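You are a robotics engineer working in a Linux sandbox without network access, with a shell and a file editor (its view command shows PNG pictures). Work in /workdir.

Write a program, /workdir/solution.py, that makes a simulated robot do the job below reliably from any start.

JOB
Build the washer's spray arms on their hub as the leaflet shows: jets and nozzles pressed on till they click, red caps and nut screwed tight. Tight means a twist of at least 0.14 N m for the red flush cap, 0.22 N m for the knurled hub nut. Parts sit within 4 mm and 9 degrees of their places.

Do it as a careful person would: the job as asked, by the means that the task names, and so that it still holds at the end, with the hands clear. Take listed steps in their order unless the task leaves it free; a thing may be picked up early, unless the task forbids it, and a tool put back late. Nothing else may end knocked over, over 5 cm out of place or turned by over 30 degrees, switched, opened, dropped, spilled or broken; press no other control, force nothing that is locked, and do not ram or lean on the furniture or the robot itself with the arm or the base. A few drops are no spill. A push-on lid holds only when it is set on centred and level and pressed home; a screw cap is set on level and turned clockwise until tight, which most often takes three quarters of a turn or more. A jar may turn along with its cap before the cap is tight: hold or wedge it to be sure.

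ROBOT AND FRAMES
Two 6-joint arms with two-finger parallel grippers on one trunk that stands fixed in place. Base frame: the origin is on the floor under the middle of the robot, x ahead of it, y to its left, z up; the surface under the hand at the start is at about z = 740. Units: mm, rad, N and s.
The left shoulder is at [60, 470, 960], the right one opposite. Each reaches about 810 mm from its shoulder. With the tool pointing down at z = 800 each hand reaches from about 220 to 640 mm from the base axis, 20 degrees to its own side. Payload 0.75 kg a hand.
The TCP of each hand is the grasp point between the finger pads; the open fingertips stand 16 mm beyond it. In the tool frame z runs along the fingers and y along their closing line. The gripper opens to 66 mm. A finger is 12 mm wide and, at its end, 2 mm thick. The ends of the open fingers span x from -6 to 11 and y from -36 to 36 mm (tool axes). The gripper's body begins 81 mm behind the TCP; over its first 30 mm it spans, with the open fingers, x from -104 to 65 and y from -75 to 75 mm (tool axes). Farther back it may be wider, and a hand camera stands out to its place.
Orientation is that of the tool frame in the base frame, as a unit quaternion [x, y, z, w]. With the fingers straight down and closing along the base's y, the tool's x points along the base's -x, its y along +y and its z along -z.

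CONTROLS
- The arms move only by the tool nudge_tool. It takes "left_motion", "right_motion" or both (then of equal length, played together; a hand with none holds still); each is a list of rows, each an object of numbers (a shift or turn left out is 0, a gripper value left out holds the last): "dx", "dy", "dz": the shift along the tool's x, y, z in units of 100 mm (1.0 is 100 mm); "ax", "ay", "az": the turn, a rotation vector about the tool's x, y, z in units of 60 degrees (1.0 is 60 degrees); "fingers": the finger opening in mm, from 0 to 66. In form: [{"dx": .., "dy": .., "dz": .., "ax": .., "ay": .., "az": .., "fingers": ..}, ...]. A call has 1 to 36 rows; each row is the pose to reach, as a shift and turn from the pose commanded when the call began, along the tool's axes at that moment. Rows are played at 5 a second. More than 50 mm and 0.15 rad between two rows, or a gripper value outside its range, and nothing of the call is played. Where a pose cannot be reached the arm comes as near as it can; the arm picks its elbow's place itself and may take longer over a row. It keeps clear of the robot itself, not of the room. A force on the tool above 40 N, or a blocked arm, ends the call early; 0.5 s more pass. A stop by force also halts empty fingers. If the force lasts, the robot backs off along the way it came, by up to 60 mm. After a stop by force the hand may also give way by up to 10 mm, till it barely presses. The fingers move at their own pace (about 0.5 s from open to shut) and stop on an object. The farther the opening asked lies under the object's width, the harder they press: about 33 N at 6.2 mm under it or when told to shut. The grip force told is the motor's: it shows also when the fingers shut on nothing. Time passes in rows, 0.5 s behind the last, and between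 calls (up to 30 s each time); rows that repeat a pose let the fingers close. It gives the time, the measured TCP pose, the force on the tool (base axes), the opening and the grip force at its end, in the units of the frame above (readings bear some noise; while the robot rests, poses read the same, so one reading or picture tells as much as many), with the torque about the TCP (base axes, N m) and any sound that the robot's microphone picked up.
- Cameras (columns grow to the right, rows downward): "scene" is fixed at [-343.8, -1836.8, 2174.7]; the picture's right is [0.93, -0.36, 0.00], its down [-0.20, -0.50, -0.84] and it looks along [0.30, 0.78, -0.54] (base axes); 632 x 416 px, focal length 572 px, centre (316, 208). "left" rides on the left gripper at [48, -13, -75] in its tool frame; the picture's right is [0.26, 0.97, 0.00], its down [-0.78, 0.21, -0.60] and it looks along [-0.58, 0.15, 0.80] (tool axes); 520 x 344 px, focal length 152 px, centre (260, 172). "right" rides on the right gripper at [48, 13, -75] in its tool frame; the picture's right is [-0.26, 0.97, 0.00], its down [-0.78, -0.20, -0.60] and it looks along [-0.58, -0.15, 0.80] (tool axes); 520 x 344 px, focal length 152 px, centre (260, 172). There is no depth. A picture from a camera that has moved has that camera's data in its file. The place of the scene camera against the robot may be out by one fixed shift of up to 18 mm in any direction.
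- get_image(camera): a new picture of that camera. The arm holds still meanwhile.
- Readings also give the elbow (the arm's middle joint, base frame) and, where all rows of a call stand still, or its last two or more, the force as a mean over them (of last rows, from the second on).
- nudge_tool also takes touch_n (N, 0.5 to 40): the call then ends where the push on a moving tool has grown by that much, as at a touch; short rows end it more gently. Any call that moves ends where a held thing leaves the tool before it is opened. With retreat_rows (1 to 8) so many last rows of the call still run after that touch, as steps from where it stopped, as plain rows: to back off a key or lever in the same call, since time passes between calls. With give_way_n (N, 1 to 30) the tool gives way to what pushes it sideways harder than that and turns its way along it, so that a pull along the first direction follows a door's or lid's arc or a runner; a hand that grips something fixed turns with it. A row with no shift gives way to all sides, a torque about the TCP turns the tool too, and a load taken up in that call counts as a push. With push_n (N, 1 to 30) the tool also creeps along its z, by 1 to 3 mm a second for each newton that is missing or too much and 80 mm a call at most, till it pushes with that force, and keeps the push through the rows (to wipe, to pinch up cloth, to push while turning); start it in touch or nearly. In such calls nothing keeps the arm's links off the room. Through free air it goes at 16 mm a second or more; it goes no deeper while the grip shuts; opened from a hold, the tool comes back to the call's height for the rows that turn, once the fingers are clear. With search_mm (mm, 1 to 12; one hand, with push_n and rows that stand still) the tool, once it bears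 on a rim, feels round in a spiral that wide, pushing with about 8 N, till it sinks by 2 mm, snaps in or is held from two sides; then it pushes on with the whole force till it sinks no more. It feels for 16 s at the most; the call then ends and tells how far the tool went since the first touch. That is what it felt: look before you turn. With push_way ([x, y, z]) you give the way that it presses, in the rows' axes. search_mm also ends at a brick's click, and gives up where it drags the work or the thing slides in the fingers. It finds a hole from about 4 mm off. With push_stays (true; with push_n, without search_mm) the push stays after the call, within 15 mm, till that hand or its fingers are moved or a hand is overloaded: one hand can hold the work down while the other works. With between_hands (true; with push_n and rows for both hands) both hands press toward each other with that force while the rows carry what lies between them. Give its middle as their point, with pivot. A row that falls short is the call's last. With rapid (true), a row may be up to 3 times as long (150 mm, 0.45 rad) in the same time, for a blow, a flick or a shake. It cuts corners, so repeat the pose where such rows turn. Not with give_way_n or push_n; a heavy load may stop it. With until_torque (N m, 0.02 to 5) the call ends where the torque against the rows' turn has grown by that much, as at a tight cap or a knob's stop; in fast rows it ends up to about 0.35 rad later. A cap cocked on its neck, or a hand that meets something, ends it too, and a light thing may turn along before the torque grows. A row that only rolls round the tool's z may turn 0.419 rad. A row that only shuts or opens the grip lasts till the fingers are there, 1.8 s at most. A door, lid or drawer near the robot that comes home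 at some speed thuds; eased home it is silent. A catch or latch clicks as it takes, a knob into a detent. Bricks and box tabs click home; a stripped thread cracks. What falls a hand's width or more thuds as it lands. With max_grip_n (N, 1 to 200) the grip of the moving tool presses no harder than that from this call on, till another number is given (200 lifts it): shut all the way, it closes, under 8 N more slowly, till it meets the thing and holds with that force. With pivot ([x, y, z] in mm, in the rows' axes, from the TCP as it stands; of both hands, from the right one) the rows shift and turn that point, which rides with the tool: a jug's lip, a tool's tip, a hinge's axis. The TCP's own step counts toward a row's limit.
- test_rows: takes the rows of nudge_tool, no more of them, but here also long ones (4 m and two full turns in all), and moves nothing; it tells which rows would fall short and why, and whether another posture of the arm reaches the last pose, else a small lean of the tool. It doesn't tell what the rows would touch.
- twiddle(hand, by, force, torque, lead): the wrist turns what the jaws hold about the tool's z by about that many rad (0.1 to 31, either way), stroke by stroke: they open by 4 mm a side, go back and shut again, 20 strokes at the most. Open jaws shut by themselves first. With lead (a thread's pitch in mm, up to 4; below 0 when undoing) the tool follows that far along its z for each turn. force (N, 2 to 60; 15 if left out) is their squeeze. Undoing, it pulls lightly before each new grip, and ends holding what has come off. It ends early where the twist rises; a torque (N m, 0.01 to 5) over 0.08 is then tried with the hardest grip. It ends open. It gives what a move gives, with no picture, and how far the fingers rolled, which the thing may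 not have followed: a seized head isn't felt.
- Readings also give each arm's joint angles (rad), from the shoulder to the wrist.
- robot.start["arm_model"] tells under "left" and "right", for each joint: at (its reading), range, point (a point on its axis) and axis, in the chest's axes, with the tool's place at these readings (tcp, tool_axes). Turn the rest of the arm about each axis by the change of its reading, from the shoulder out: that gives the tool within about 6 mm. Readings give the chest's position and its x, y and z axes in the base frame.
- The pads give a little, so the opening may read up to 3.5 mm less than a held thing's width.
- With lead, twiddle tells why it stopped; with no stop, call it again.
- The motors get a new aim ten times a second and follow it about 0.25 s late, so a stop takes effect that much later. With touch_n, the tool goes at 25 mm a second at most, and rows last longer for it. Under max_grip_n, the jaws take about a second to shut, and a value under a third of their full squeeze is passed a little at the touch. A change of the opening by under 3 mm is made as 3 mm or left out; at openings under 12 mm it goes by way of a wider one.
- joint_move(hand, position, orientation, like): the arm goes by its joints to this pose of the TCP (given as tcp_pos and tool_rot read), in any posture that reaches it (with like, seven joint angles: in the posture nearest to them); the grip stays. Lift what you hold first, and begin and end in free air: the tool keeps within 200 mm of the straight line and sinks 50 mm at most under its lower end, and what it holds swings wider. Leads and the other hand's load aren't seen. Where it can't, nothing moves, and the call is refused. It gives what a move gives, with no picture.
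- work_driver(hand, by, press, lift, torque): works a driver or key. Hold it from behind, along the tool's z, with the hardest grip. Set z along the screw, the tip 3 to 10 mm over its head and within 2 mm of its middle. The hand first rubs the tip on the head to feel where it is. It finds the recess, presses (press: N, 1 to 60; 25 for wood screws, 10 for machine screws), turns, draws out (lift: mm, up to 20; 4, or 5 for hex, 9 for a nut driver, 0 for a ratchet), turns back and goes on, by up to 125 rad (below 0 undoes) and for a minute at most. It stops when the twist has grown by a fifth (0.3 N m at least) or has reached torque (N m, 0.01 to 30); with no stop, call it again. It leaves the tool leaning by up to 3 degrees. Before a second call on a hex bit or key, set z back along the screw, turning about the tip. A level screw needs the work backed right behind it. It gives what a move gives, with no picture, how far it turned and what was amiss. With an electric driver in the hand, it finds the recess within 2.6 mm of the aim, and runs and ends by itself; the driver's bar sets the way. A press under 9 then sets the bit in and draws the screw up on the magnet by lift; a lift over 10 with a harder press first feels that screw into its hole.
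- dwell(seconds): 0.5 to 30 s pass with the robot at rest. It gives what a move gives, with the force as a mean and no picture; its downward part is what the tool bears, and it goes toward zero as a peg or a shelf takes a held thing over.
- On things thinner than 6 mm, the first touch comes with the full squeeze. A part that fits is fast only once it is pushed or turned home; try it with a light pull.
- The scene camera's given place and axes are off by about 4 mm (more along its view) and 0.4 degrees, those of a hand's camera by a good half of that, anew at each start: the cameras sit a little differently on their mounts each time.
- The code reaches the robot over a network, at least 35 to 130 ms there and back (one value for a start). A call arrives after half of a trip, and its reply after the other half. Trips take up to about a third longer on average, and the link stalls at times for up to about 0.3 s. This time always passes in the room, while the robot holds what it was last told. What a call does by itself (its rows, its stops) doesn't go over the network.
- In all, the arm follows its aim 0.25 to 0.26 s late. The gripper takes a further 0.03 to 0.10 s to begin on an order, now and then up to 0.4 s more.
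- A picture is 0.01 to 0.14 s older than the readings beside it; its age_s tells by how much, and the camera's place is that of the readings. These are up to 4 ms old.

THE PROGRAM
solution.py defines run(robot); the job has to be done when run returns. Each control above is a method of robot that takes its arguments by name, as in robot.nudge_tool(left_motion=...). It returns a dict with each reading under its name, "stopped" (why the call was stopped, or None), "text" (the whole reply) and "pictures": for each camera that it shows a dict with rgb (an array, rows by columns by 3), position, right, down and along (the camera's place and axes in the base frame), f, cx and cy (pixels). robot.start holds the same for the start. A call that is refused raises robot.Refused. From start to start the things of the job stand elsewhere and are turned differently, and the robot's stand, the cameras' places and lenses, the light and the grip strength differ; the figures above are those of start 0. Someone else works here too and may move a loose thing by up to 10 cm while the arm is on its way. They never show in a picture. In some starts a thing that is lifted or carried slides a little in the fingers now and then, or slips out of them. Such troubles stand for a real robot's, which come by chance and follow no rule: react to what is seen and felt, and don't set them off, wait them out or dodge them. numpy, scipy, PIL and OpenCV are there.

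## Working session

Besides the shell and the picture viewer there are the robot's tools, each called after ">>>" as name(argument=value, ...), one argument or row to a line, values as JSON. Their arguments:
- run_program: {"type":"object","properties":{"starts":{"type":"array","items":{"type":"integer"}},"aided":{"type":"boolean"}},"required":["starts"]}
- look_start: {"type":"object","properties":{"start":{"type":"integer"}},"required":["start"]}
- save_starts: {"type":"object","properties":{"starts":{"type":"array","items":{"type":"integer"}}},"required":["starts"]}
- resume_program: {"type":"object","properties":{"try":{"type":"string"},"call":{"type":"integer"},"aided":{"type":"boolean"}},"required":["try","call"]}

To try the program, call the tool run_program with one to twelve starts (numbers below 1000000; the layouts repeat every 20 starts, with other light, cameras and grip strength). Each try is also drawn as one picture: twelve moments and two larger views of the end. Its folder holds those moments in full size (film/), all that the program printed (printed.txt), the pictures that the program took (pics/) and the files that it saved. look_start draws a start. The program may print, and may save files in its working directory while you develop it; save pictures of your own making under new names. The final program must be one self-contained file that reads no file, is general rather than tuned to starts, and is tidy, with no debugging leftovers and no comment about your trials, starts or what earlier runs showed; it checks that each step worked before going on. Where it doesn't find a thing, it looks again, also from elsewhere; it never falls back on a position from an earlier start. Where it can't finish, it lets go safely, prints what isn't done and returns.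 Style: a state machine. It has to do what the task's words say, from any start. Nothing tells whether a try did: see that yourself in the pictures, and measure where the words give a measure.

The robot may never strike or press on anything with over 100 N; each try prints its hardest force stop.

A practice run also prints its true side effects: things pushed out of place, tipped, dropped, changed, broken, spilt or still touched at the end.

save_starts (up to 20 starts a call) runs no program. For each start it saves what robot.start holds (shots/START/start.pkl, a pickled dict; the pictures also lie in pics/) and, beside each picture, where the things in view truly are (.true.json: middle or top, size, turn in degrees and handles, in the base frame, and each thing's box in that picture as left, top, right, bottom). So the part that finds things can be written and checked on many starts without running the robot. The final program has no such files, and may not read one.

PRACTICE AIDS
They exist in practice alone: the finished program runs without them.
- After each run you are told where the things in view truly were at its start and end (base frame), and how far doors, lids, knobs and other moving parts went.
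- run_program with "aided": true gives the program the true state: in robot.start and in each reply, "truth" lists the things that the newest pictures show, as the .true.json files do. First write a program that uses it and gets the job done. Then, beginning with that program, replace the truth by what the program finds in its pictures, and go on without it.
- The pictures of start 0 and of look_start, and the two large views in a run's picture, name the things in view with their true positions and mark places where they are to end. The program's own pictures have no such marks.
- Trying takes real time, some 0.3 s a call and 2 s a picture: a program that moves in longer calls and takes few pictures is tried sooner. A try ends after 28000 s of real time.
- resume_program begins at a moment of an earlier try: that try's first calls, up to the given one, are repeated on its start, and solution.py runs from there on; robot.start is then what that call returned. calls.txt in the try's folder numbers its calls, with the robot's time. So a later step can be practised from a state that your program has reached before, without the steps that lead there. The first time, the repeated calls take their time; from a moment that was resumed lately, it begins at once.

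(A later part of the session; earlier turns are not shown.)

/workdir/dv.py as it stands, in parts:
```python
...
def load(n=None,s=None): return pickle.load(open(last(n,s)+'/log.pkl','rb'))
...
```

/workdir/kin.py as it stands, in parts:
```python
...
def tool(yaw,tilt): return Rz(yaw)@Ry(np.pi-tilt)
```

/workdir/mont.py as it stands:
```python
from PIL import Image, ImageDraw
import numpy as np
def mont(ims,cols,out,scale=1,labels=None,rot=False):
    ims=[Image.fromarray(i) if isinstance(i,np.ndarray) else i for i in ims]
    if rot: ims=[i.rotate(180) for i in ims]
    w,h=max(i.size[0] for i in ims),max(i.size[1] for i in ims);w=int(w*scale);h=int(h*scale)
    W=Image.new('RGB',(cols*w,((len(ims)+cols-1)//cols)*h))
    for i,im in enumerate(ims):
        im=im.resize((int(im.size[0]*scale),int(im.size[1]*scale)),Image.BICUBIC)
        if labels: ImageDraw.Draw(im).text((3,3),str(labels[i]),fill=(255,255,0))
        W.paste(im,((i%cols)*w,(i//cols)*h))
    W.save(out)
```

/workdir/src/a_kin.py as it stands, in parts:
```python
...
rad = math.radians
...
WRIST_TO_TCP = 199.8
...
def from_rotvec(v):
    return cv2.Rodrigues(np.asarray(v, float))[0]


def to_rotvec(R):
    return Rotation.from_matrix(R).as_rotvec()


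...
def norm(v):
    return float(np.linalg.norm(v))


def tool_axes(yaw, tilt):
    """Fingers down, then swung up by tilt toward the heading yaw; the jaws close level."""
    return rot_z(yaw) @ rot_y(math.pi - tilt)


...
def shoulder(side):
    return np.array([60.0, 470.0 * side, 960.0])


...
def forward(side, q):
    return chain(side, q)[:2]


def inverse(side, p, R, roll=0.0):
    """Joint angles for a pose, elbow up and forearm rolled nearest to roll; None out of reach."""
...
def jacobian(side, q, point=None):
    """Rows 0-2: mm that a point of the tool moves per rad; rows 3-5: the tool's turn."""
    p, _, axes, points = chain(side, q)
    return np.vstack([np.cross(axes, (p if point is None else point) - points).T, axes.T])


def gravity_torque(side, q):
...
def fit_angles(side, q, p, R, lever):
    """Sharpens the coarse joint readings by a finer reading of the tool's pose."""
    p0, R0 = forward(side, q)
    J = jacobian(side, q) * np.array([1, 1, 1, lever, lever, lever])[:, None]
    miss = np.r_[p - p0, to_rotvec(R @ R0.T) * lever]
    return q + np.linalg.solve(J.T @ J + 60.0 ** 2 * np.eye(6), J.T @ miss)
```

```bash
cd /workdir && mkdir -p old && mv src/e*.py src/x_hand.py old/ && cat > src/b_hand.py <<'E'


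# ---------------------------------------------------------------- moving a hand

PAD = np.array([3.5, 0.0, 11.0])                         # middle of the pads' ends, tool frame
STIFFNESS = np.array([48, 260, 227, 78, 80, 12.0])       # N m per rad of each joint's servo
SAG = np.array([0, 2.4, 2.2, 15, 13, 0]) * 1e-3          # rad per N m of gravity
FRICTION = np.array([4, 11, 6.5, 1.5, 1, 1.5]) * 1e-3    # rad by which a joint trails its command
JOINT_RANGE = np.array([[-2.9, -1.7, 0.36, -2.9, -1.7, -2.9], [2.9, 1.19, 2.9, 2.9, 2.1, 2.9]])
TRAVEL_HEIGHT = 925.0


class Setback(Exception):
    """A step did not go as planned."""


def true_pose(side, q, errors):
    """The TCP's pose at the motor angles q, given the arm's errors: 6 joint offsets, 4 joint
    compliances, 3 shifts and 2 leans of its foot, and 3 turns of its camera."""
    p, R = forward(side, q + joint_errors(side, q, errors))
    lean = from_rotvec([*errors[13:15], 0])
    return shoulder(side) + errors[10:13] + lean @ (p - shoulder(side)), lean @ R


def joint_errors(side, q, errors):
    return errors[:6] + np.r_[0, errors[6:10], 0] * gravity_torque(side, q)


class Hand:
    """One arm, steered joint by joint with its sag and friction allowed for."""

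    def __init__(self, robot, name):
        self.robot, self.name = robot, name
        self.side = 1 if name == "left" else -1
        self.errors = np.zeros(18)
        self.way = np.zeros(6)
        self.bias = np.zeros(6)
        self.friction = FRICTION.copy()
        self.heard = ""
        self.read(robot.start)
        self.command = self.q - SAG * gravity_torque(self.side, self.q)
        self.goal = self.pose()

    def read(self, reply):
        def reading(key):
            return np.array(reply[f"{self.name}_{key}"], float)

        axes = Rotation.from_quat(reading("tool_rot")).as_matrix()
        self.q = fit_angles(self.side, reading("joint angles")[[0, 1, 3, 4, 5, 6]],
                            reading("tcp_pos"), axes, 100)
        self.force = reading("mean force" if f"{self.name}_mean force" in reply else "force")
        self.torque = reading("wrist_torque")
        self.opening = float(reading("opening"))
        self.heard += str(reply.get("heard", ""))

    def pose(self, q=None):
        return true_pose(self.side, self.q if q is None else q, self.errors)

    def angles(self, p, R, roll=0.0):
        """Motor angles that truly bring the TCP to a pose; None where there are none."""
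        lean, foot = from_rotvec([*self.errors[13:15], 0]), shoulder(self.side)
        q = inverse(self.side, foot + lean.T @ (p - foot - self.errors[10:13]), lean.T @ R, roll)
        if q is None:
            return None
        q = q - joint_errors(self.side, q - joint_errors(self.side, q, self.errors), self.errors)
        return q if (q > JOINT_RANGE[0]).all() and (q < JOINT_RANGE[1]).all() else None

    def azimuth(self, p):
        return math.atan2(p[1] - shoulder(self.side)[1], p[0] - shoulder(self.side)[0])

    def send(self, commands, fingers=None, **options):
        """Plays joint commands as rows of the tool."""
        p0, R0 = forward(self.side, self.command)
        rows = []
        for q in commands:
            p, R = forward(self.side, q)
            step = np.r_[R0.T @ (p - p0) / 100, to_rotvec(R0.T @ R) / rad(60)]
            rows.append(dict(zip(("dx", "dy", "dz", "ax", "ay", "az"), step.tolist())))
            if fingers is not None:
                rows[-1]["fingers"] = float(np.clip(fingers, 0, 66))
        reply = self.robot.nudge_tool(**{f"{self.name}_motion": rows}, **options)
        self.read(reply)
        self.command = commands[-1]
        if reply["stopped"]:
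            self.command, self.goal = self.q.copy(), self.pose()
            raise Setback(f"the {self.name} hand was stopped: {reply['stopped'][:90]}")

    def drive(self, path, fingers=None, rest=1, push=None, free=True, **options):
        """Leads the joints along a path. With push, the pads bear on with that force.
        In free air, what is missing at the end teaches the servo."""
        commands, last, previous = [], self.q, self.command
        for q in path:
            moves = abs(q - last) > 0.0012
            self.way = np.where(moves, np.sign(q - last), self.way)
            last = np.where(moves, q, last)
            command = q - SAG * gravity_torque(self.side, q) + self.way * self.friction + self.bias
            if push is not None:
                p, R = forward(self.side, q)
                command += jacobian(self.side, q, p + R @ PAD)[:3].T @ push / 1000 / STIFFNESS
            (p0, R0), (p1, R1) = forward(self.side, previous), forward(self.side, command)
            steps = 1 + int(max(norm(p1 - p0) / 40, norm(to_rotvec(R0.T @ R1)) / 0.13,
                                abs(command - previous).max() / 0.2))
            commands += list(np.linspace(previous, command, steps + 1)[1:])
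            previous = command
        commands += [previous] * rest
        for i in range(0, len(commands), 36):
            self.send(commands[i:i + 36], fingers, **options)
        if free:
            miss = np.clip(path[-1] - self.q, -0.015, 0.015)
            self.bias += miss * [0.5, 0.5, 0.5, 0.35, 0.5, 0.35]
            self.friction = np.clip(self.friction + 0.12 * miss * self.way, 0.5 * FRICTION, 1.5 * FRICTION)

    def track(self, poses, roll):
        path = []
        for p, R in poses:
            path.append(self.angles(p, R, roll))
            if path[-1] is None:
                raise Setback(f"the {self.name} hand cannot reach {p.round()}")
            roll = path[-1][3]
        return path

    def follow(self, poses, **options):
        path = self.track(poses, self.q[3])
        self.goal = poses[-1]
        self.drive(path, **options)

    def line(self, p, R=None, step=10.0, **options):
        p0, R0 = self.goal
        turn = np.zeros(3) if R is None else to_rotvec(R0.T @ R)
        steps = max(1, math.ceil(max(norm(p - p0) / step, norm(turn) / 0.1)))
        self.follow([(p0 + (p - p0) * s, R0 @ from_rotvec(turn * s))
                     for s in np.linspace(0, 1, steps + 1)[1:]], **options)

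    def rise(self, p, R, height, roll):
        """Joint path straight up from a pose, drawn in toward the shoulder where reach runs out."""
        path = self.track([(p, R)], roll)
        for z in np.linspace(p[2], height, max(0, math.ceil((height - p[2]) / 25)) + 1)[1:]:
            wrist = np.r_[p[:2], z] - R[:, 2] * WRIST_TO_TCP - shoulder(self.side)
            inward = np.r_[wrist[:2], 0] / norm(wrist[:2])
            for drawn_in in range(0, 90, 3):
                q = self.angles(np.r_[p[:2], z] - drawn_in * inward, R, path[-1][3])
                if q is not None:
                    path += [q] if abs(q[4]) > 0.15 or z == height else []
                    break
        return path

    def travel(self, p, R, height=TRAVEL_HEIGHT, **options):
        """Goes up, across by the joints, and straight down to a pose."""
        up = self.rise(*self.goal, height, self.q[3])
        down = self.rise(p, R, height, 0.0)[::-1]
        steps = math.ceil(max(abs(down[0] - up[-1]) * [25, 25, 18, 9, 12, 9]))
        across = np.linspace(up[-1], down[0], steps + 1)[1:-1]
        for q in across:
            tcp = self.pose(q)[0]
            q[1] -= max(0, height - tcp[2]) / norm((tcp - shoulder(self.side))[:2])
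        self.goal = p, R
        self.drive(up[1:] + list(across) + down, **options)

    def miss(self):
        return self.pose()[0] - self.goal[0]

    def settle(self, tolerance=0.8, tries=4):
        for _ in range(tries):
            if norm(self.miss() * [1, 1, 0.6]) < tolerance:
                break
            self.follow([self.goal])

    def set_fingers(self, opening, rest=3):
        self.send([self.command] * rest, opening)

    def relax(self, **options):
        """Takes the load off the joints where they stand."""
        self.way[:] = 0
        self.goal = self.pose()
        self.drive([self.q], free=False, **options)

    def anchor(self):
        """Tells the robot anew which pose counts as commanded."""
        p, R = forward(self.side, self.command)
        self.read(self.robot.joint_move(hand=self.name, position=p.tolist(),
                                        orientation=Rotation.from_matrix(R).as_quat().tolist()))
E
cat > src/x_rec.py <<'E'


# ---- development only
import pickle, time
np.set_printoptions(precision=2, suppress=True, linewidth=170)
LOG = []
class Recorder:
    def __init__(s, robot):
        s.r = robot; s.start = robot.start; s.Refused = robot.Refused; LOG.append(('start', {}, robot.start))
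    def __getattr__(s, name):
        def call(**kw):
            try: rep = getattr(s.r, name)(**kw)
            except s.r.Refused as e:
                LOG.append((name, kw, str(e))); raise
            LOG.append((name, kw, rep)); return rep
        return call
NOTES = []
def note(tag, **kw): NOTES.append((len(LOG) - 1, tag, kw))
_run = run
def run(robot):
    try: _run(Recorder(robot))
    finally: pickle.dump((LOG, NOTES), open('log.pkl', 'wb'))
E
cat > src/t_survey.py <<'E'
VIEWS = [(330,120,960,-60,0),(400,60,940,-30,20),(380,-40,930,-80,30),(470,120,920,-95,45),(470,160,960,-70,5),(560,110,930,-25,35),(430,180,920,5,45),
 (570,300,950,-60,10),(620,450,940,10,15),(450,360,960,40,0),(450,560,960,-10,-10),(310,480,960,30,-5),(300,280,950,-20,-15)]
def run(robot):
    H=[Hand(robot,n) for n in('left','right')]
    def park(h): h.travel(np.array([300,520.*h.side,1000]),tool_axes(0,0),fingers=66)
    for h in H: h.anchor(); park(h)
    for h in H:
        for x,y,z,yaw,tilt in VIEWS:
            h.travel(np.array([x,y*h.side,z],float),tool_axes(rad(yaw)*h.side,rad(tilt)),rest=2); robot.get_image(camera=h.name); note('view',side=h.side,q=h.q,miss=h.miss())
        park(h); print(h.friction*1e3,h.bias*1e3,np.round([norm(n[2]['miss']) for n in NOTES[-13:]],1))
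E
cat src/a_kin.py src/b_hand.py src/t_survey.py src/x_rec.py > solution.py
cat > fake.py <<'E'
# an ideal kinematic stand-in, to catch errors before a real try
import pickle, numpy as np
from scipy.spatial.transform import Rotation as Rot
class Fake:
    class Refused(Exception): pass
    def __init__(s,G,start=0):
        s.G=G; s.start=pickle.load(open(f'/workdir/shots/{start}/start.pkl','rb')); s.rep=dict(s.start); s.n=0; s.rows=0
        s.q={n:np.array(s.start[n+'_joint angles'])[[0,1,3,4,5,6]] for n in('left','right')}
    def put(s,n,p,R):
        sd=1 if n=='left' else -1; q=s.G['inverse'](sd,p,R,s.q[n][3]); assert q is not None,(p,); s.q[n]=q
        s.rep.update({n+'_tcp_pos':p,n+'_tool_rot':Rot.from_matrix(R).as_quat(),n+'_joint angles':np.insert(q,2,0)})
    def nudge_tool(s,**kw):
        s.n+=1
        for n in('left','right'):
            if n+'_motion' in kw:
                p,R=s.G['forward'](1 if n=='left' else -1,s.q[n]); s.rows+=len(kw[n+'_motion'])
                for r in kw[n+'_motion']: s.put(n,p+R@np.array([r['dx'],r['dy'],r['dz']])*100,R@Rot.from_rotvec(np.array([r['ax'],r['ay'],r['az']])*np.pi/3).as_matrix())
        return dict(s.rep)
    def joint_move(s,hand,position,orientation): s.put(hand,np.array(position),Rot.from_quat(orientation).as_matrix()); return dict(s.rep)
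    def get_image(s,camera): return dict(s.rep)
E
python3 - <<'E'
import os; os.chdir('/workdir/v'); import sys; sys.path.insert(0,'/workdir')
from fake import *
G={}; exec(open('/workdir/solution.py').read(),G); f=Fake(G); G['run'](f); print(f.n,f.rows)
E
```

```text
[2.   5.5  3.25 0.75 0.5  0.75] [ 0.35 11.66  7.4  -0.06 -0.64  0.31] [ 6.3  4.3  3.7  3.1  1.4  0.3  3.3  4.1 10.8  2.6  3.4  2.   1.7]
[2.   5.5  3.25 0.75 0.5  0.75] [ 0.35 11.66  7.4  -0.06 -0.64  0.31] [ 6.5  4.3  3.7  3.1  1.4  0.3  3.3  4.1 10.8  2.6  3.4  2.   1.7]
30 505
```

>>> run_program(
  starts=[0,1,2,3,4,5,6,7,8,9],
  aided=true,
)

```text
start 0: the program ran to its end; ended at 122 s after 58 calls; force stops 0; side effects: none; picture: runs/021_start0/film.png
truly, at the start (base frame, mm): grey wash arm middle [501.0, 338.0, 756.0], turned 1.0 degrees; black rinse arm middle [430.0, -178.0, 752.0], turned 0.0 degrees; green spacer middle [437.0, -243.0, 753.0], turned -52.0 degrees; white thrust ring middle [555.0, 261.0, 744.0], turned 20.0 degrees; white thrust ring middle [629.0, 213.0, 744.0], turned 131.0 degrees; blue jet middle [385.0, 593.0, 749.0], turned 18.0 degrees; blue jet middle [502.0, 415.0, 749.0], turned 17.0 degrees; blue jet middle [695.0, 466.0, 749.0], turned -66.0 degrees; blue jet middle [390.0, 462.0, 749.0], turned -26.0 degrees; red flush cap middle [331.0, 469.0, 748.0], turned -65.0 degrees; red flush cap middle [604.0, 432.0, 748.0], turned -29.0 degrees; yellow nozzle middle [425.0, -129.0, 748.0], turned 18.0 degrees; yellow nozzle middle [321.0, -24.0, 748.0], turned 177.0 degrees; yellow nozzle middle [548.0, -225.0, 748.0], turned -10.0 degrees; yellow nozzle middle [323.0, 143.0, 748.0], turned 46.0 degrees; yellow nozzle middle [372.0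, 148.0, 748.0], turned -154.0 degrees
truly, at the end (base frame, mm): grey wash arm middle [501.0, 338.0, 756.0], turned 1.0 degrees; black rinse arm middle [430.0, -178.0, 752.0], turned 0.0 degrees; green spacer middle [437.0, -243.0, 753.0], turned -52.0 degrees; white thrust ring middle [555.0, 261.0, 744.0], turned 20.0 degrees; white thrust ring middle [629.0, 213.0, 744.0], turned 131.0 degrees; blue jet middle [385.0, 593.0, 749.0], turned 18.0 degrees; blue jet middle [390.0, 462.0, 749.0], turned -26.0 degrees; red flush cap middle [331.0, 469.0, 748.0], turned -65.0 degrees; red flush cap middle [604.0, 432.0, 748.0], turned -29.0 degrees; yellow nozzle middle [425.0, -129.0, 748.0], turned 18.0 degrees; knurled hub nut middle [412.0, -69.0, 748.0], turned 130.0 degrees; red clip middle [400.0, -515.0, 752.0], turned -90.0 degrees; blue stacking post middle [470.0, -520.0, 775.0], turned -90.0 degrees; green divider middle [465.0, -586.0, 776.0], turned 0.0 degrees; divider stand middle [465.0, -640.0, 753.0], turned -90.0 degrees; blue stacking post middle [540.0, -520.0, 775.0], turned -90.0 degrees
[3.49 8.74 8.05 1.32 0.52 2.25] [-1.34  1.99  0.16  0.91 -2.78 -3.13] [2.  0.8 0.7 2.7 2.  2.2 0.8 0.9 2.9 0.4 0.7 2.  0.8]
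[6.   9.12 6.73 0.79 0.76 2.25] [-1.2   1.13  0.05 -0.6  -2.12 -0.94] [1.3 1.6 0.9 1.3 1.8 2.  1.6 1.7 1.8 1.7 1.1 1.1 1.9]

start 1: the program ran to its end; ended at 122 s after 58 calls; force stops 0; side effects: none; picture: runs/021_start1/film.png
truly, at the start (base frame, mm): grey wash arm middle [437.0, 307.0, 756.0], turned -1.0 degrees; black rinse arm middle [460.0, -231.0, 752.0], turned -14.0 degrees; green spacer middle [306.0, -10.0, 753.0], turned 120.0 degrees; white thrust ring middle [601.0, -19.0, 744.0], turned -166.0 degrees; white thrust ring middle [269.0, 162.0, 744.0], turned 145.0 degrees; blue jet middle [522.0, 157.0, 749.0], turned -106.0 degrees; blue jet middle [365.0, 196.0, 749.0], turned -1.0 degrees; blue jet middle [360.0, 399.0, 749.0], turned -67.0 degrees; blue jet middle [302.0, 429.0, 749.0], turned 138.0 degrees; red flush cap middle [603.0, 376.0, 748.0], turned -114.0 degrees; red flush cap middle [406.0, 506.0, 748.0], turned -67.0 degrees; yellow nozzle middle [285.0, -174.0, 748.0], turned -11.0 degrees; yellow nozzle middle [405.0, -342.0, 748.0], turned 163.0 degrees; yellow nozzle middle [290.0, -429.0, 748.0], turned 55.0 degrees; yellow nozzle middle [437.0, 146.0, 748.0], turned 141.0 degrees; knurled hub nut middle [307.0, 94.0, 748.0], turned -5.0 degrees
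truly, at the end (base frame, mm): grey wash arm middle [437.0, 307.0, 756.0], turned -1.0 degrees; black rinse arm middle [460.0, -231.0, 752.0], turned -14.0 degrees; green spacer middle [306.0, -10.0, 753.0], turned 120.0 degrees; white thrust ring middle [601.0, -19.0, 744.0], turned -166.0 degrees; white thrust ring middle [269.0, 162.0, 744.0], turned 145.0 degrees; blue jet middle [522.0, 157.0, 749.0], turned -106.0 degrees; blue jet middle [365.0, 196.0, 749.0], turned -1.0 degrees; blue jet middle [360.0, 399.0, 749.0], turned -67.0 degrees; blue jet middle [302.0, 429.0, 749.0], turned 138.0 degrees; red flush cap middle [603.0, 376.0, 748.0], turned -114.0 degrees; red flush cap middle [406.0, 506.0, 748.0], turned -67.0 degrees; yellow nozzle middle [285.0, -174.0, 748.0], turned -11.0 degrees; yellow nozzle middle [405.0, -342.0, 748.0], turned 163.0 degrees; yellow nozzle middle [290.0, -429.0, 748.0], turned 55.0 degrees; yellow nozzle middle [437.0, 146.0, 748.0], turned 141.0 degrees; yellow nozzle middle [511.0, 45.0, 748.0], turned -99.0 degrees
[ 4.78 10.86  8.4   1.67  1.26  2.25] [-1.21  3.22 -2.12 -0.15 -0.79  1.28] [2.2 1.2 2.6 2.  0.5 2.  1.5 1.2 1.4 2.4 1.9 0.8 1.9]
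[5.18 9.51 8.36 1.54 1.44 2.25] [-3.08  1.28 -3.24  1.91 -0.35 -2.44] [2.6 3.1 1.9 1.2 1.4 2.  1.6 1.4 2.8 3.7 1.3 1.4 2.9]

start 2: the program ran to its end; ended at 124 s after 58 calls; force stops 0; side effects: none; picture: runs/021_start2/film.png
truly, at the start (base frame, mm): grey wash arm middle [462.0, 221.0, 756.0], turned 5.0 degrees; black rinse arm middle [443.0, -259.0, 752.0], turned -14.0 degrees; green spacer middle [385.0, 142.0, 753.0], turned 96.0 degrees; white thrust ring middle [464.0, 398.0, 744.0], turned 47.0 degrees; white thrust ring middle [616.0, 135.0, 744.0], turned 77.0 degrees; blue jet middle [474.0, -172.0, 749.0], turned 102.0 degrees; blue jet middle [389.0, 362.0, 749.0], turned -146.0 degrees; blue jet middle [436.0, 298.0, 749.0], turned -53.0 degrees; blue jet middle [411.0, 55.0, 749.0], turned 126.0 degrees; red flush cap middle [528.0, 77.0, 748.0], turned -147.0 degrees; red flush cap middle [547.0, 345.0, 748.0], turned -171.0 degrees; yellow nozzle middle [311.0, -390.0, 748.0], turned -65.0 degrees; yellow nozzle middle [361.0, -37.0, 748.0], turned -99.0 degrees; yellow nozzle middle [355.0, -100.0, 748.0], turned 34.0 degrees; yellow nozzle middle [386.0, -154.0, 748.0], turned 43.0 degrees; knurled hub nut middle [365.0, -365.0, 748.0], turned -17.0 degrees
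truly, at the end (base frame, mm): grey wash arm middle [462.0, 221.0, 756.0], turned 5.0 degrees; black rinse arm middle [443.0, -259.0, 752.0], turned -14.0 degrees; green spacer middle [385.0, 142.0, 753.0], turned 96.0 degrees; white thrust ring middle [464.0, 398.0, 744.0], turned 47.0 degrees; white thrust ring middle [616.0, 135.0, 744.0], turned 77.0 degrees; blue jet middle [389.0, 362.0, 749.0], turned -146.0 degrees; blue jet middle [436.0, 298.0, 749.0], turned -53.0 degrees; red flush cap middle [528.0, 77.0, 748.0], turned -147.0 degrees; red flush cap middle [547.0, 345.0, 748.0], turned -171.0 degrees; yellow nozzle middle [311.0, -390.0, 748.0], turned -65.0 degrees; yellow nozzle middle [592.0, -487.0, 748.0], turned 147.0 degrees; yellow nozzle middle [355.0, -100.0, 748.0], turned 34.0 degrees; yellow nozzle middle [567.0, -22.0, 748.0], turned -157.0 degrees; yellow nozzle middle [386.0, -154.0, 748.0], turned 43.0 degrees; knurled hub nut middle [365.0, -365.0, 748.0], turned -17.0 degrees; red clip middle [400.0, -665.0, 752.0], turned -90.0 degrees
[3.93 9.67 8.53 1.38 1.5  2.25] [ 0.05 -1.23  0.68 -0.   -0.76  0.25] [2.5 0.9 2.4 1.8 0.8 1.6 2.2 2.5 3.8 2.5 1.7 2.  2.7]
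[4.63 9.42 9.45 0.75 1.   2.25] [ 1.04  2.08 -0.7  -0.08 -1.36  1.58] [3.  1.3 1.9 2.5 2.3 2.9 0.6 1.9 3.3 3.4 2.9 2.7 0.6]

start 3: the program ran to its end; ended at 127 s after 58 calls; force stops 0; side effects: none; picture: runs/021_start3/film.png
truly, at the start (base frame, mm): grey wash arm middle [531.0, 257.0, 756.0], turned -6.0 degrees; black rinse arm middle [456.0, -233.0, 752.0], turned 178.0 degrees; green spacer middle [400.0, -137.0, 753.0], turned -148.0 degrees; white thrust ring middle [659.0, -65.0, 744.0], turned 34.0 degrees; white thrust ring middle [448.0, 141.0, 744.0], turned 172.0 degrees; blue jet middle [611.0, 113.0, 749.0], turned 3.0 degrees; blue jet middle [541.0, 112.0, 749.0], turned 164.0 degrees; blue jet middle [552.0, 54.0, 749.0], turned 141.0 degrees; blue jet middle [412.0, 371.0, 749.0], turned 19.0 degrees; red flush cap middle [609.0, 40.0, 748.0], turned -111.0 degrees; red flush cap middle [322.0, 263.0, 748.0], turned 34.0 degrees; yellow nozzle middle [455.0, -289.0, 748.0], turned -41.0 degrees; yellow nozzle middle [449.0, -334.0, 748.0], turned -159.0 degrees; yellow nozzle middle [641.0, -405.0, 748.0], turned -75.0 degrees; yellow nozzle middle [331.0, -397.0, 748.0], turned 35.0 degrees; yellow nozzle middle [526.0, -166.0, 748.0], turned 116.0 degrees
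truly, at the end (base frame, mm): grey wash arm middle [531.0, 257.0, 756.0], turned -6.0 degrees; black rinse arm middle [456.0, -233.0, 752.0], turned 178.0 degrees; green spacer middle [400.0, -137.0, 753.0], turned -148.0 degrees; white thrust ring middle [659.0, -65.0, 744.0], turned 34.0 degrees; white thrust ring middle [448.0, 141.0, 744.0], turned 172.0 degrees; blue jet middle [611.0, 113.0, 749.0], turned 3.0 degrees; blue jet middle [541.0, 112.0, 749.0], turned 164.0 degrees; blue jet middle [552.0, 54.0, 749.0], turned 141.0 degrees; blue jet middle [412.0, 371.0, 749.0], turned 19.0 degrees; red flush cap middle [609.0, 40.0, 748.0], turned -111.0 degrees; red flush cap middle [322.0, 263.0, 748.0], turned 34.0 degrees; yellow nozzle middle [641.0, -405.0, 748.0], turned -75.0 degrees; yellow nozzle middle [331.0, -397.0, 748.0], turned 35.0 degrees; yellow nozzle middle [360.0, -43.0, 748.0], turned 113.0 degrees; knurled hub nut middle [573.0, -45.0, 748.0], turned 75.0 degrees; red clip middle [400.0, -615.0, 752.0], turned -90.0 degrees
[6.   9.62 8.48 0.75 1.16 2.25] [-1.11  1.41  1.27 -0.64 -3.73 -1.13] [1.4 2.1 1.4 4.8 1.3 4.  1.4 2.1 0.9 1.  0.7 1.8 1.2]
[ 5.41 10.67  9.75  0.75  1.5   2.25] [-2.06  0.87 -1.05  0.53 -2.37 -2.02] [2.3 0.8 1.3 1.5 3.8 2.6 1.4 1.9 0.5 2.1 1.7 1.2 2.2]

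start 4: the program ran to its end; ended at 128 s after 58 calls; force stops 0; side effects: none; picture: runs/021_start4/film.png
truly, at the start (base frame, mm): grey wash arm middle [470.0, 245.0, 756.0], turned 0.0 degrees; black rinse arm middle [480.0, -429.0, 752.0], turned -40.0 degrees; green spacer middle [478.0, -155.0, 753.0], turned 122.0 degrees; white thrust ring middle [358.0, -108.0, 744.0], turned -175.0 degrees; white thrust ring middle [277.0, 149.0, 744.0], turned 38.0 degrees; blue jet middle [367.0, 19.0, 749.0], turned -7.0 degrees; blue jet middle [423.0, 184.0, 749.0], turned -112.0 degrees; blue jet middle [473.0, 476.0, 749.0], turned -138.0 degrees; blue jet middle [359.0, -45.0, 749.0], turned 82.0 degrees; red flush cap middle [371.0, 402.0, 748.0], turned -99.0 degrees; red flush cap middle [628.0, 359.0, 748.0], turned -120.0 degrees; yellow nozzle middle [514.0, -233.0, 748.0], turned -41.0 degrees; yellow nozzle middle [624.0, 71.0, 748.0], turned -60.0 degrees; yellow nozzle middle [372.0, -239.0, 748.0], turned -57.0 degrees; yellow nozzle middle [553.0, -264.0, 748.0], turned 104.0 degrees; yellow nozzle middle [636.0, -210.0, 748.0], turned -14.0 degrees
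truly, at the end (base frame, mm): grey wash arm middle [470.0, 245.0, 756.0], turned 0.0 degrees; black rinse arm middle [480.0, -429.0, 752.0], turned -40.0 degrees; green spacer middle [478.0, -155.0, 753.0], turned 122.0 degrees; white thrust ring middle [358.0, -108.0, 744.0], turned -175.0 degrees; white thrust ring middle [277.0, 149.0, 744.0], turned 38.0 degrees; blue jet middle [423.0, 184.0, 749.0], turned -112.0 degrees; red flush cap middle [371.0, 402.0, 748.0], turned -99.0 degrees; red flush cap middle [628.0, 359.0, 748.0], turned -120.0 degrees; yellow nozzle middle [663.0, -67.0, 748.0], turned -17.0 degrees; yellow nozzle middle [514.0, -233.0, 748.0], turned -41.0 degrees; yellow nozzle middle [624.0, 71.0, 748.0], turned -60.0 degrees; yellow nozzle middle [372.0, -239.0, 748.0], turned -57.0 degrees; yellow nozzle middle [553.0, -264.0, 748.0], turned 104.0 degrees; yellow nozzle middle [636.0, -210.0, 748.0], turned -14.0 degrees; knurled hub nut middle [477.0, 106.0, 748.0], turned 164.0 degrees; red clip middle [400.0, -615.0, 752.0], turned -90.0 degrees
[4.17 9.74 7.17 2.1  1.4  2.02] [ 0.82  2.37 -1.21 -0.52 -0.61 -0.36] [1.9 2.3 1.  0.9 0.9 1.5 1.7 0.3 2.4 0.8 1.  0.9 1.4]
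[4.86 9.03 6.76 0.98 1.23 2.25] [-3.04  1.8   0.06  0.29 -1.34 -1.83] [2.1 1.3 2.1 0.9 0.7 1.  0.9 1.  1.4 0.6 2.6 2.8 2.9]

start 5: the program ran to its end; ended at 122 s after 58 calls; force stops 0; side effects: none; picture: runs/021_start5/film.png
truly, at the start (base frame, mm): grey wash arm middle [490.0, 195.0, 756.0], turned 0.0 degrees; black rinse arm middle [466.0, -279.0, 752.0], turned -1.0 degrees; green spacer middle [573.0, -32.0, 753.0], turned -82.0 degrees; white thrust ring middle [362.0, -36.0, 744.0], turned -151.0 degrees; white thrust ring middle [409.0, 343.0, 744.0], turned 110.0 degrees; blue jet middle [375.0, 76.0, 749.0], turned 155.0 degrees; blue jet middle [331.0, 307.0, 749.0], turned 96.0 degrees; blue jet middle [304.0, 61.0, 749.0], turned -26.0 degrees; red flush cap middle [360.0, 29.0, 748.0], turned -79.0 degrees; red flush cap middle [587.0, 297.0, 748.0], turned -148.0 degrees; yellow nozzle middle [654.0, -52.0, 748.0], turned -88.0 degrees; yellow nozzle middle [514.0, -388.0, 748.0], turned 106.0 degrees; yellow nozzle middle [557.0, -137.0, 748.0], turned -61.0 degrees; yellow nozzle middle [332.0, -341.0, 748.0], turned -55.0 degrees; yellow nozzle middle [614.0, -396.0, 748.0], turned -127.0 degrees; yellow nozzle middle [341.0, -155.0, 748.0], turned -108.0 degrees
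truly, at the end (base frame, mm): grey wash arm middle [490.0, 195.0, 756.0], turned 0.0 degrees; black rinse arm middle [466.0, -279.0, 752.0], turned -1.0 degrees; green spacer middle [573.0, -32.0, 753.0], turned -82.0 degrees; white thrust ring middle [362.0, -36.0, 744.0], turned -151.0 degrees; white thrust ring middle [409.0, 343.0, 744.0], turned 110.0 degrees; blue jet middle [375.0, 76.0, 749.0], turned 155.0 degrees; blue jet middle [622.0, 390.0, 749.0], turned 130.0 degrees; blue jet middle [331.0, 307.0, 749.0], turned 96.0 degrees; red flush cap middle [360.0, 29.0, 748.0], turned -79.0 degrees; red flush cap middle [587.0, 297.0, 748.0], turned -148.0 degrees; yellow nozzle middle [654.0, -52.0, 748.0], turned -88.0 degrees; yellow nozzle middle [514.0, -388.0, 748.0], turned 106.0 degrees; yellow nozzle middle [332.0, -341.0, 748.0], turned -55.0 degrees; yellow nozzle middle [614.0, -396.0, 748.0], turned -127.0 degrees; yellow nozzle middle [341.0, -155.0, 748.0], turned -108.0 degrees; knurled hub nut middle [415.0, -171.0, 748.0], turned 171.0 degrees
[ 4.1  10.27  9.45  0.76  1.5   1.75] [ 2.02  1.65  0.9   0.18 -2.49  3.29] [3.3 0.9 1.7 0.9 2.  1.3 2.2 1.3 2.4 1.9 1.7 1.2 2. ]
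[4.3  7.73 4.89 1.12 1.5  2.25] [ 1.5   0.32  1.22 -1.15 -1.46  2.21] [1.8 0.5 1.8 0.9 3.2 1.3 3.4 2.3 2.6 0.6 4.  1.6 2.5]

start 6: the program ran to its end; ended at 123 s after 58 calls; force stops 0; side effects: none; picture: runs/021_start6/film.png
truly, at the start (base frame, mm): grey wash arm middle [520.0, 195.0, 756.0], turned 0.0 degrees; black rinse arm middle [454.0, -433.0, 752.0], turned 74.0 degrees; green spacer middle [540.0, 95.0, 753.0], turned -23.0 degrees; white thrust ring middle [634.0, -93.0, 744.0], turned -130.0 degrees; white thrust ring middle [376.0, 58.0, 744.0], turned 114.0 degrees; blue jet middle [425.0, 348.0, 749.0], turned -169.0 degrees; blue jet middle [550.0, 257.0, 749.0], turned 124.0 degrees; blue jet middle [435.0, 105.0, 749.0], turned -48.0 degrees; blue jet middle [482.0, 299.0, 749.0], turned -157.0 degrees; red flush cap middle [418.0, 272.0, 748.0], turned 114.0 degrees; red flush cap middle [587.0, 341.0, 748.0], turned -102.0 degrees; yellow nozzle middle [428.0, -94.0, 748.0], turned 102.0 degrees; yellow nozzle middle [408.0, -171.0, 748.0], turned -52.0 degrees; yellow nozzle middle [497.0, -242.0, 748.0], turned -113.0 degrees; yellow nozzle middle [561.0, -209.0, 748.0], turned -5.0 degrees; knurled hub nut middle [485.0, -185.0, 748.0], turned -47.0 degrees
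truly, at the end (base frame, mm): grey wash arm middle [520.0, 195.0, 756.0], turned 0.0 degrees; black rinse arm middle [454.0, -433.0, 752.0], turned 74.0 degrees; green spacer middle [540.0, 95.0, 753.0], turned -23.0 degrees; white thrust ring middle [634.0, -93.0, 744.0], turned -130.0 degrees; white thrust ring middle [376.0, 58.0, 744.0], turned 114.0 degrees; blue jet middle [425.0, 348.0, 749.0], turned -169.0 degrees; blue jet middle [550.0, 257.0, 749.0], turned 124.0 degrees; blue jet middle [435.0, 105.0, 749.0], turned -48.0 degrees; blue jet middle [482.0, 299.0, 749.0], turned -157.0 degrees; red flush cap middle [418.0, 272.0, 748.0], turned 114.0 degrees; red flush cap middle [587.0, 341.0, 748.0], turned -102.0 degrees; yellow nozzle middle [428.0, -94.0, 748.0], turned 102.0 degrees; yellow nozzle middle [408.0, -171.0, 748.0], turned -52.0 degrees; yellow nozzle middle [497.0, -242.0, 748.0], turned -113.0 degrees; knurled hub nut middle [485.0, -185.0, 748.0], turned -47.0 degrees; red clip middle [450.0, -665.0, 752.0], turned -90.0 degrees
[4.1  9.59 6.69 1.69 0.68 2.25] [ 0.26 -1.68  1.47  0.63 -2.28  1.02] [1.7 2.  2.1 1.6 1.3 2.3 0.5 2.5 3.9 2.7 2.  2.  2.1]
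[4.06 9.91 7.13 1.63 0.6  2.22] [-0.2  -0.9   0.83  1.22 -0.37 -2.97] [0.9 1.8 2.8 2.4 4.5 1.9 1.7 0.8 1.2 1.7 1.5 2.1 1.2]

start 7: the program ran to its end; ended at 122 s after 58 calls; force stops 0; side effects: none; picture: runs/021_start7/film.png
truly, at the start (base frame, mm): grey wash arm middle [458.0, 342.0, 756.0], turned 0.0 degrees; black rinse arm middle [613.0, -238.0, 752.0], turned 99.0 degrees; green spacer middle [501.0, -7.0, 753.0], turned 164.0 degrees; white thrust ring middle [564.0, 194.0, 744.0], turned 117.0 degrees; white thrust ring middle [595.0, 124.0, 744.0], turned -47.0 degrees; blue jet middle [463.0, 486.0, 749.0], turned 11.0 degrees; blue jet middle [382.0, 103.0, 749.0], turned -6.0 degrees; blue jet middle [368.0, 285.0, 749.0], turned -157.0 degrees; blue jet middle [417.0, 409.0, 749.0], turned 173.0 degrees; red flush cap middle [510.0, 483.0, 748.0], turned -138.0 degrees; red flush cap middle [630.0, 417.0, 748.0], turned 152.0 degrees; yellow nozzle middle [292.0, 194.0, 748.0], turned 131.0 degrees; yellow nozzle middle [341.0, -81.0, 748.0], turned 174.0 degrees; yellow nozzle middle [395.0, -114.0, 748.0], turned 102.0 degrees; yellow nozzle middle [399.0, -30.0, 748.0], turned 40.0 degrees; knurled hub nut middle [526.0, -166.0, 748.0], turned 20.0 degrees
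truly, at the end (base frame, mm): grey wash arm middle [458.0, 342.0, 756.0], turned 0.0 degrees; black rinse arm middle [613.0, -238.0, 752.0], turned 99.0 degrees; green spacer middle [501.0, -7.0, 753.0], turned 164.0 degrees; white thrust ring middle [564.0, 194.0, 744.0], turned 117.0 degrees; white thrust ring middle [595.0, 124.0, 744.0], turned -47.0 degrees; blue jet middle [368.0, 285.0, 749.0], turned -157.0 degrees; red flush cap middle [510.0, 483.0, 748.0], turned -138.0 degrees; red flush cap middle [630.0, 417.0, 748.0], turned 152.0 degrees; yellow nozzle middle [341.0, -81.0, 748.0], turned 174.0 degrees; yellow nozzle middle [590.0, 28.0, 748.0], turned 3.0 degrees; yellow nozzle middle [395.0, -114.0, 748.0], turned 102.0 degrees; yellow nozzle middle [399.0, -30.0, 748.0], turned 40.0 degrees; knurled hub nut middle [526.0, -166.0, 748.0], turned 20.0 degrees; red clip middle [400.0, -515.0, 752.0], turned -90.0 degrees; blue stacking post middle [470.0, -520.0, 775.0], turned -90.0 degrees; green divider middle [465.0, -586.0, 776.0], turned 0.0 degrees
[ 3.79 10.73  8.24  1.11  0.76  2.25] [-3.59  1.98 -2.4  -1.11  0.46 -1.13] [1.8 1.7 2.1 2.2 1.2 1.2 1.5 2.5 2.6 1.4 1.7 1.2 1.8]
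[2.8  8.99 8.96 2.04 1.5  2.25] [-0.31  1.7   0.91 -0.87 -1.58 -1.59] [4.1 1.5 2.5 2.5 2.2 2.6 2.2 1.  1.1 1.2 1.1 2.6 2.1]

start 8: the program ran to its end; ended at 123 s after 58 calls; force stops 0; side effects: none; picture: runs/021_start8/film.png
truly, at the start (base frame, mm): grey wash arm middle [557.0, 400.0, 756.0], turned -5.0 degrees; black rinse arm middle [603.0, -274.0, 752.0], turned 1.0 degrees; green spacer middle [543.0, 83.0, 753.0], turned -147.0 degrees; white thrust ring middle [595.0, 0.0, 744.0], turned -29.0 degrees; white thrust ring middle [332.0, -15.0, 744.0], turned 179.0 degrees; blue jet middle [342.0, 41.0, 749.0], turned 138.0 degrees; blue jet middle [598.0, 174.0, 749.0], turned -131.0 degrees; blue jet middle [291.0, 102.0, 749.0], turned -169.0 degrees; blue jet middle [427.0, 296.0, 749.0], turned 50.0 degrees; red flush cap middle [458.0, 75.0, 748.0], turned 103.0 degrees; red flush cap middle [508.0, 145.0, 748.0], turned -5.0 degrees; yellow nozzle middle [455.0, -202.0, 748.0], turned 103.0 degrees; yellow nozzle middle [312.0, -368.0, 748.0], turned -107.0 degrees; yellow nozzle middle [328.0, -231.0, 748.0], turned -89.0 degrees; knurled hub nut middle [398.0, -188.0, 748.0], turned -101.0 degrees
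truly, at the end (base frame, mm): grey wash arm middle [557.0, 400.0, 756.0], turned -5.0 degrees; black rinse arm middle [603.0, -274.0, 752.0], turned 1.0 degrees; green spacer middle [543.0, 83.0, 753.0], turned -147.0 degrees; white thrust ring middle [595.0, 0.0, 744.0], turned -29.0 degrees; white thrust ring middle [332.0, -15.0, 744.0], turned 179.0 degrees; blue jet middle [598.0, 174.0, 749.0], turned -131.0 degrees; blue jet middle [427.0, 296.0, 749.0], turned 50.0 degrees; red flush cap middle [458.0, 75.0, 748.0], turned 103.0 degrees; red flush cap middle [508.0, 145.0, 748.0], turned -5.0 degrees; yellow nozzle middle [455.0, -202.0, 748.0], turned 103.0 degrees; yellow nozzle middle [312.0, -368.0, 748.0], turned -107.0 degrees; yellow nozzle middle [328.0, -231.0, 748.0], turned -89.0 degrees; yellow nozzle middle [629.0, -413.0, 748.0], turned -50.0 degrees; knurled hub nut middle [398.0, -188.0, 748.0], turned -101.0 degrees; red clip middle [400.0, -665.0, 752.0], turned -90.0 degrees; blue stacking post middle [470.0, -670.0, 775.0], turned -90.0 degrees
[ 4.45 10.58  8.78  0.93  1.5   2.25] [-1.85  1.56 -1.11  0.65 -0.35 -0.04] [1.1 1.3 0.7 2.1 1.1 1.8 1.2 1.1 0.7 1.5 0.9 0.7 1.2]
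[4.93 9.33 7.8  1.   1.02 2.25] [-1.29  2.33 -1.5   1.9  -2.18  0.04] [2.2 2.5 0.7 0.6 0.3 2.8 2.6 1.1 0.6 0.9 1.6 1.9 1.6]

start 9: the program ran to its end; ended at 125 s after 58 calls; force stops 0; side effects: none; picture: runs/021_start9/film.png
truly, at the start (base frame, mm): grey wash arm middle [470.0, 245.0, 756.0], turned 0.0 degrees; black rinse arm middle [479.0, -257.0, 752.0], turned 2.0 degrees; green spacer middle [537.0, -165.0, 753.0], turned -24.0 degrees; white thrust ring middle [401.0, 338.0, 744.0], turned -37.0 degrees; white thrust ring middle [532.0, 134.0, 744.0], turned 17.0 degrees; blue jet middle [368.0, 44.0, 749.0], turned -35.0 degrees; blue jet middle [581.0, -63.0, 749.0], turned -140.0 degrees; blue jet middle [585.0, -21.0, 749.0], turned -4.0 degrees; red flush cap middle [534.0, 336.0, 748.0], turned 95.0 degrees; red flush cap middle [612.0, 55.0, 748.0], turned 150.0 degrees; yellow nozzle middle [453.0, -122.0, 748.0], turned 122.0 degrees; yellow nozzle middle [339.0, -110.0, 748.0], turned -177.0 degrees; yellow nozzle middle [301.0, -47.0, 748.0], turned 55.0 degrees; yellow nozzle middle [476.0, 91.0, 748.0], turned -37.0 degrees; yellow nozzle middle [534.0, -328.0, 748.0], turned 93.0 degrees; knurled hub nut middle [326.0, -385.0, 748.0], turned 31.0 degrees
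truly, at the end (base frame, mm): grey wash arm middle [470.0, 245.0, 756.0], turned 0.0 degrees; black rinse arm middle [479.0, -257.0, 752.0], turned 2.0 degrees; white thrust ring middle [401.0, 338.0, 744.0], turned -37.0 degrees; white thrust ring middle [532.0, 134.0, 744.0], turned 17.0 degrees; blue jet middle [600.0, 306.0, 749.0], turned -48.0 degrees; red flush cap middle [534.0, 336.0, 748.0], turned 95.0 degrees; red flush cap middle [612.0, 55.0, 748.0], turned 150.0 degrees; yellow nozzle middle [453.0, -122.0, 748.0], turned 122.0 degrees; yellow nozzle middle [339.0, -110.0, 748.0], turned -177.0 degrees; yellow nozzle middle [476.0, 91.0, 748.0], turned -37.0 degrees; knurled hub nut middle [326.0, -385.0, 748.0], turned 31.0 degrees; red clip middle [400.0, -615.0, 752.0], turned -90.0 degrees; blue stacking post middle [470.0, -620.0, 775.0], turned -90.0 degrees; green divider middle [465.0, -686.0, 776.0], turned 0.0 degrees; blue stacking post middle [540.0, -620.0, 775.0], turned -90.0 degrees; divider stand middle [465.0, -740.0, 753.0], turned -90.0 degrees
[ 4.82 10.83  8.95  1.05  1.42  2.25] [-0.47 -1.49  1.4  -0.95 -1.97  0.75] [1.1 1.5 1.5 1.6 1.4 0.6 1.6 2.8 4.9 1.8 1.5 1.2 1.8]
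[3.63 8.32 5.92 1.97 1.48 2.25] [ 0.96  2.99 -1.69 -0.42  0.55  0.28] [1.4 1.5 1.4 0.4 1.3 1.  2.  2.  2.4 1.8 1.4 1.8 1.9]
```

```bash
cd /workdir && ls -la --time-style=full-iso runs | tail -10 | cut -c30-; cat > dv.py <<'E'
import sys,pickle,glob,time
from mont import mont
def src(*names):
    G={}
    for n in names: exec(compile(open(f'/workdir/src/{n}.py').read(),n,'exec'),G)
    return G
import numpy as np, cv2
np.set_printoptions(precision=2, suppress=True, linewidth=170)
def last(n=None,s=None):
    return sorted(glob.glob('/workdir/runs/%s_start%s'%('%03d'%n if n else '*','*' if s is None else s)))[-1]
def load(n=None,s=None): return pickle.load(open(last(n,s)+'/log.pkl','rb'))
E
python3 - <<'E'
from dv import *
L,N=load(21,5)
P=[r['pictures'][k['camera']] for n,k,r in L if n=='get_image']
print(P[0]['position'],P[0]['right'],P[0]['age_s'],[r for n,k,r in L if n=='get_image'][0].keys())
mont([p['rgb'] for p in P[:12]],3,'v/a.png',1,list(range(12)),rot=True)
E
```

```text
6 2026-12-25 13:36:25.446522903 +0000 021_start0
6 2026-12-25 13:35:57.230521555 +0000 021_start1
6 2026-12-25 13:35:36.170520548 +0000 021_start2
6 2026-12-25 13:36:04.722521913 +0000 021_start3
6 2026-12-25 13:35:37.158520595 +0000 021_start4
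6 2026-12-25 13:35:57.798521582 +0000 021_start5
6 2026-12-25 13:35:56.986521543 +0000 021_start6
6 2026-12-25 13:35:36.682520572 +0000 021_start7
6 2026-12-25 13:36:24.894522877 +0000 021_start8
6 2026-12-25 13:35:37.142520594 +0000 021_start9
[ 296.   156.  1032.1] [ 0.71  0.7  -0.  ] 0.111 dict_keys(['stopped', 'text', 'taken', 'truth', 'pictures'])
```

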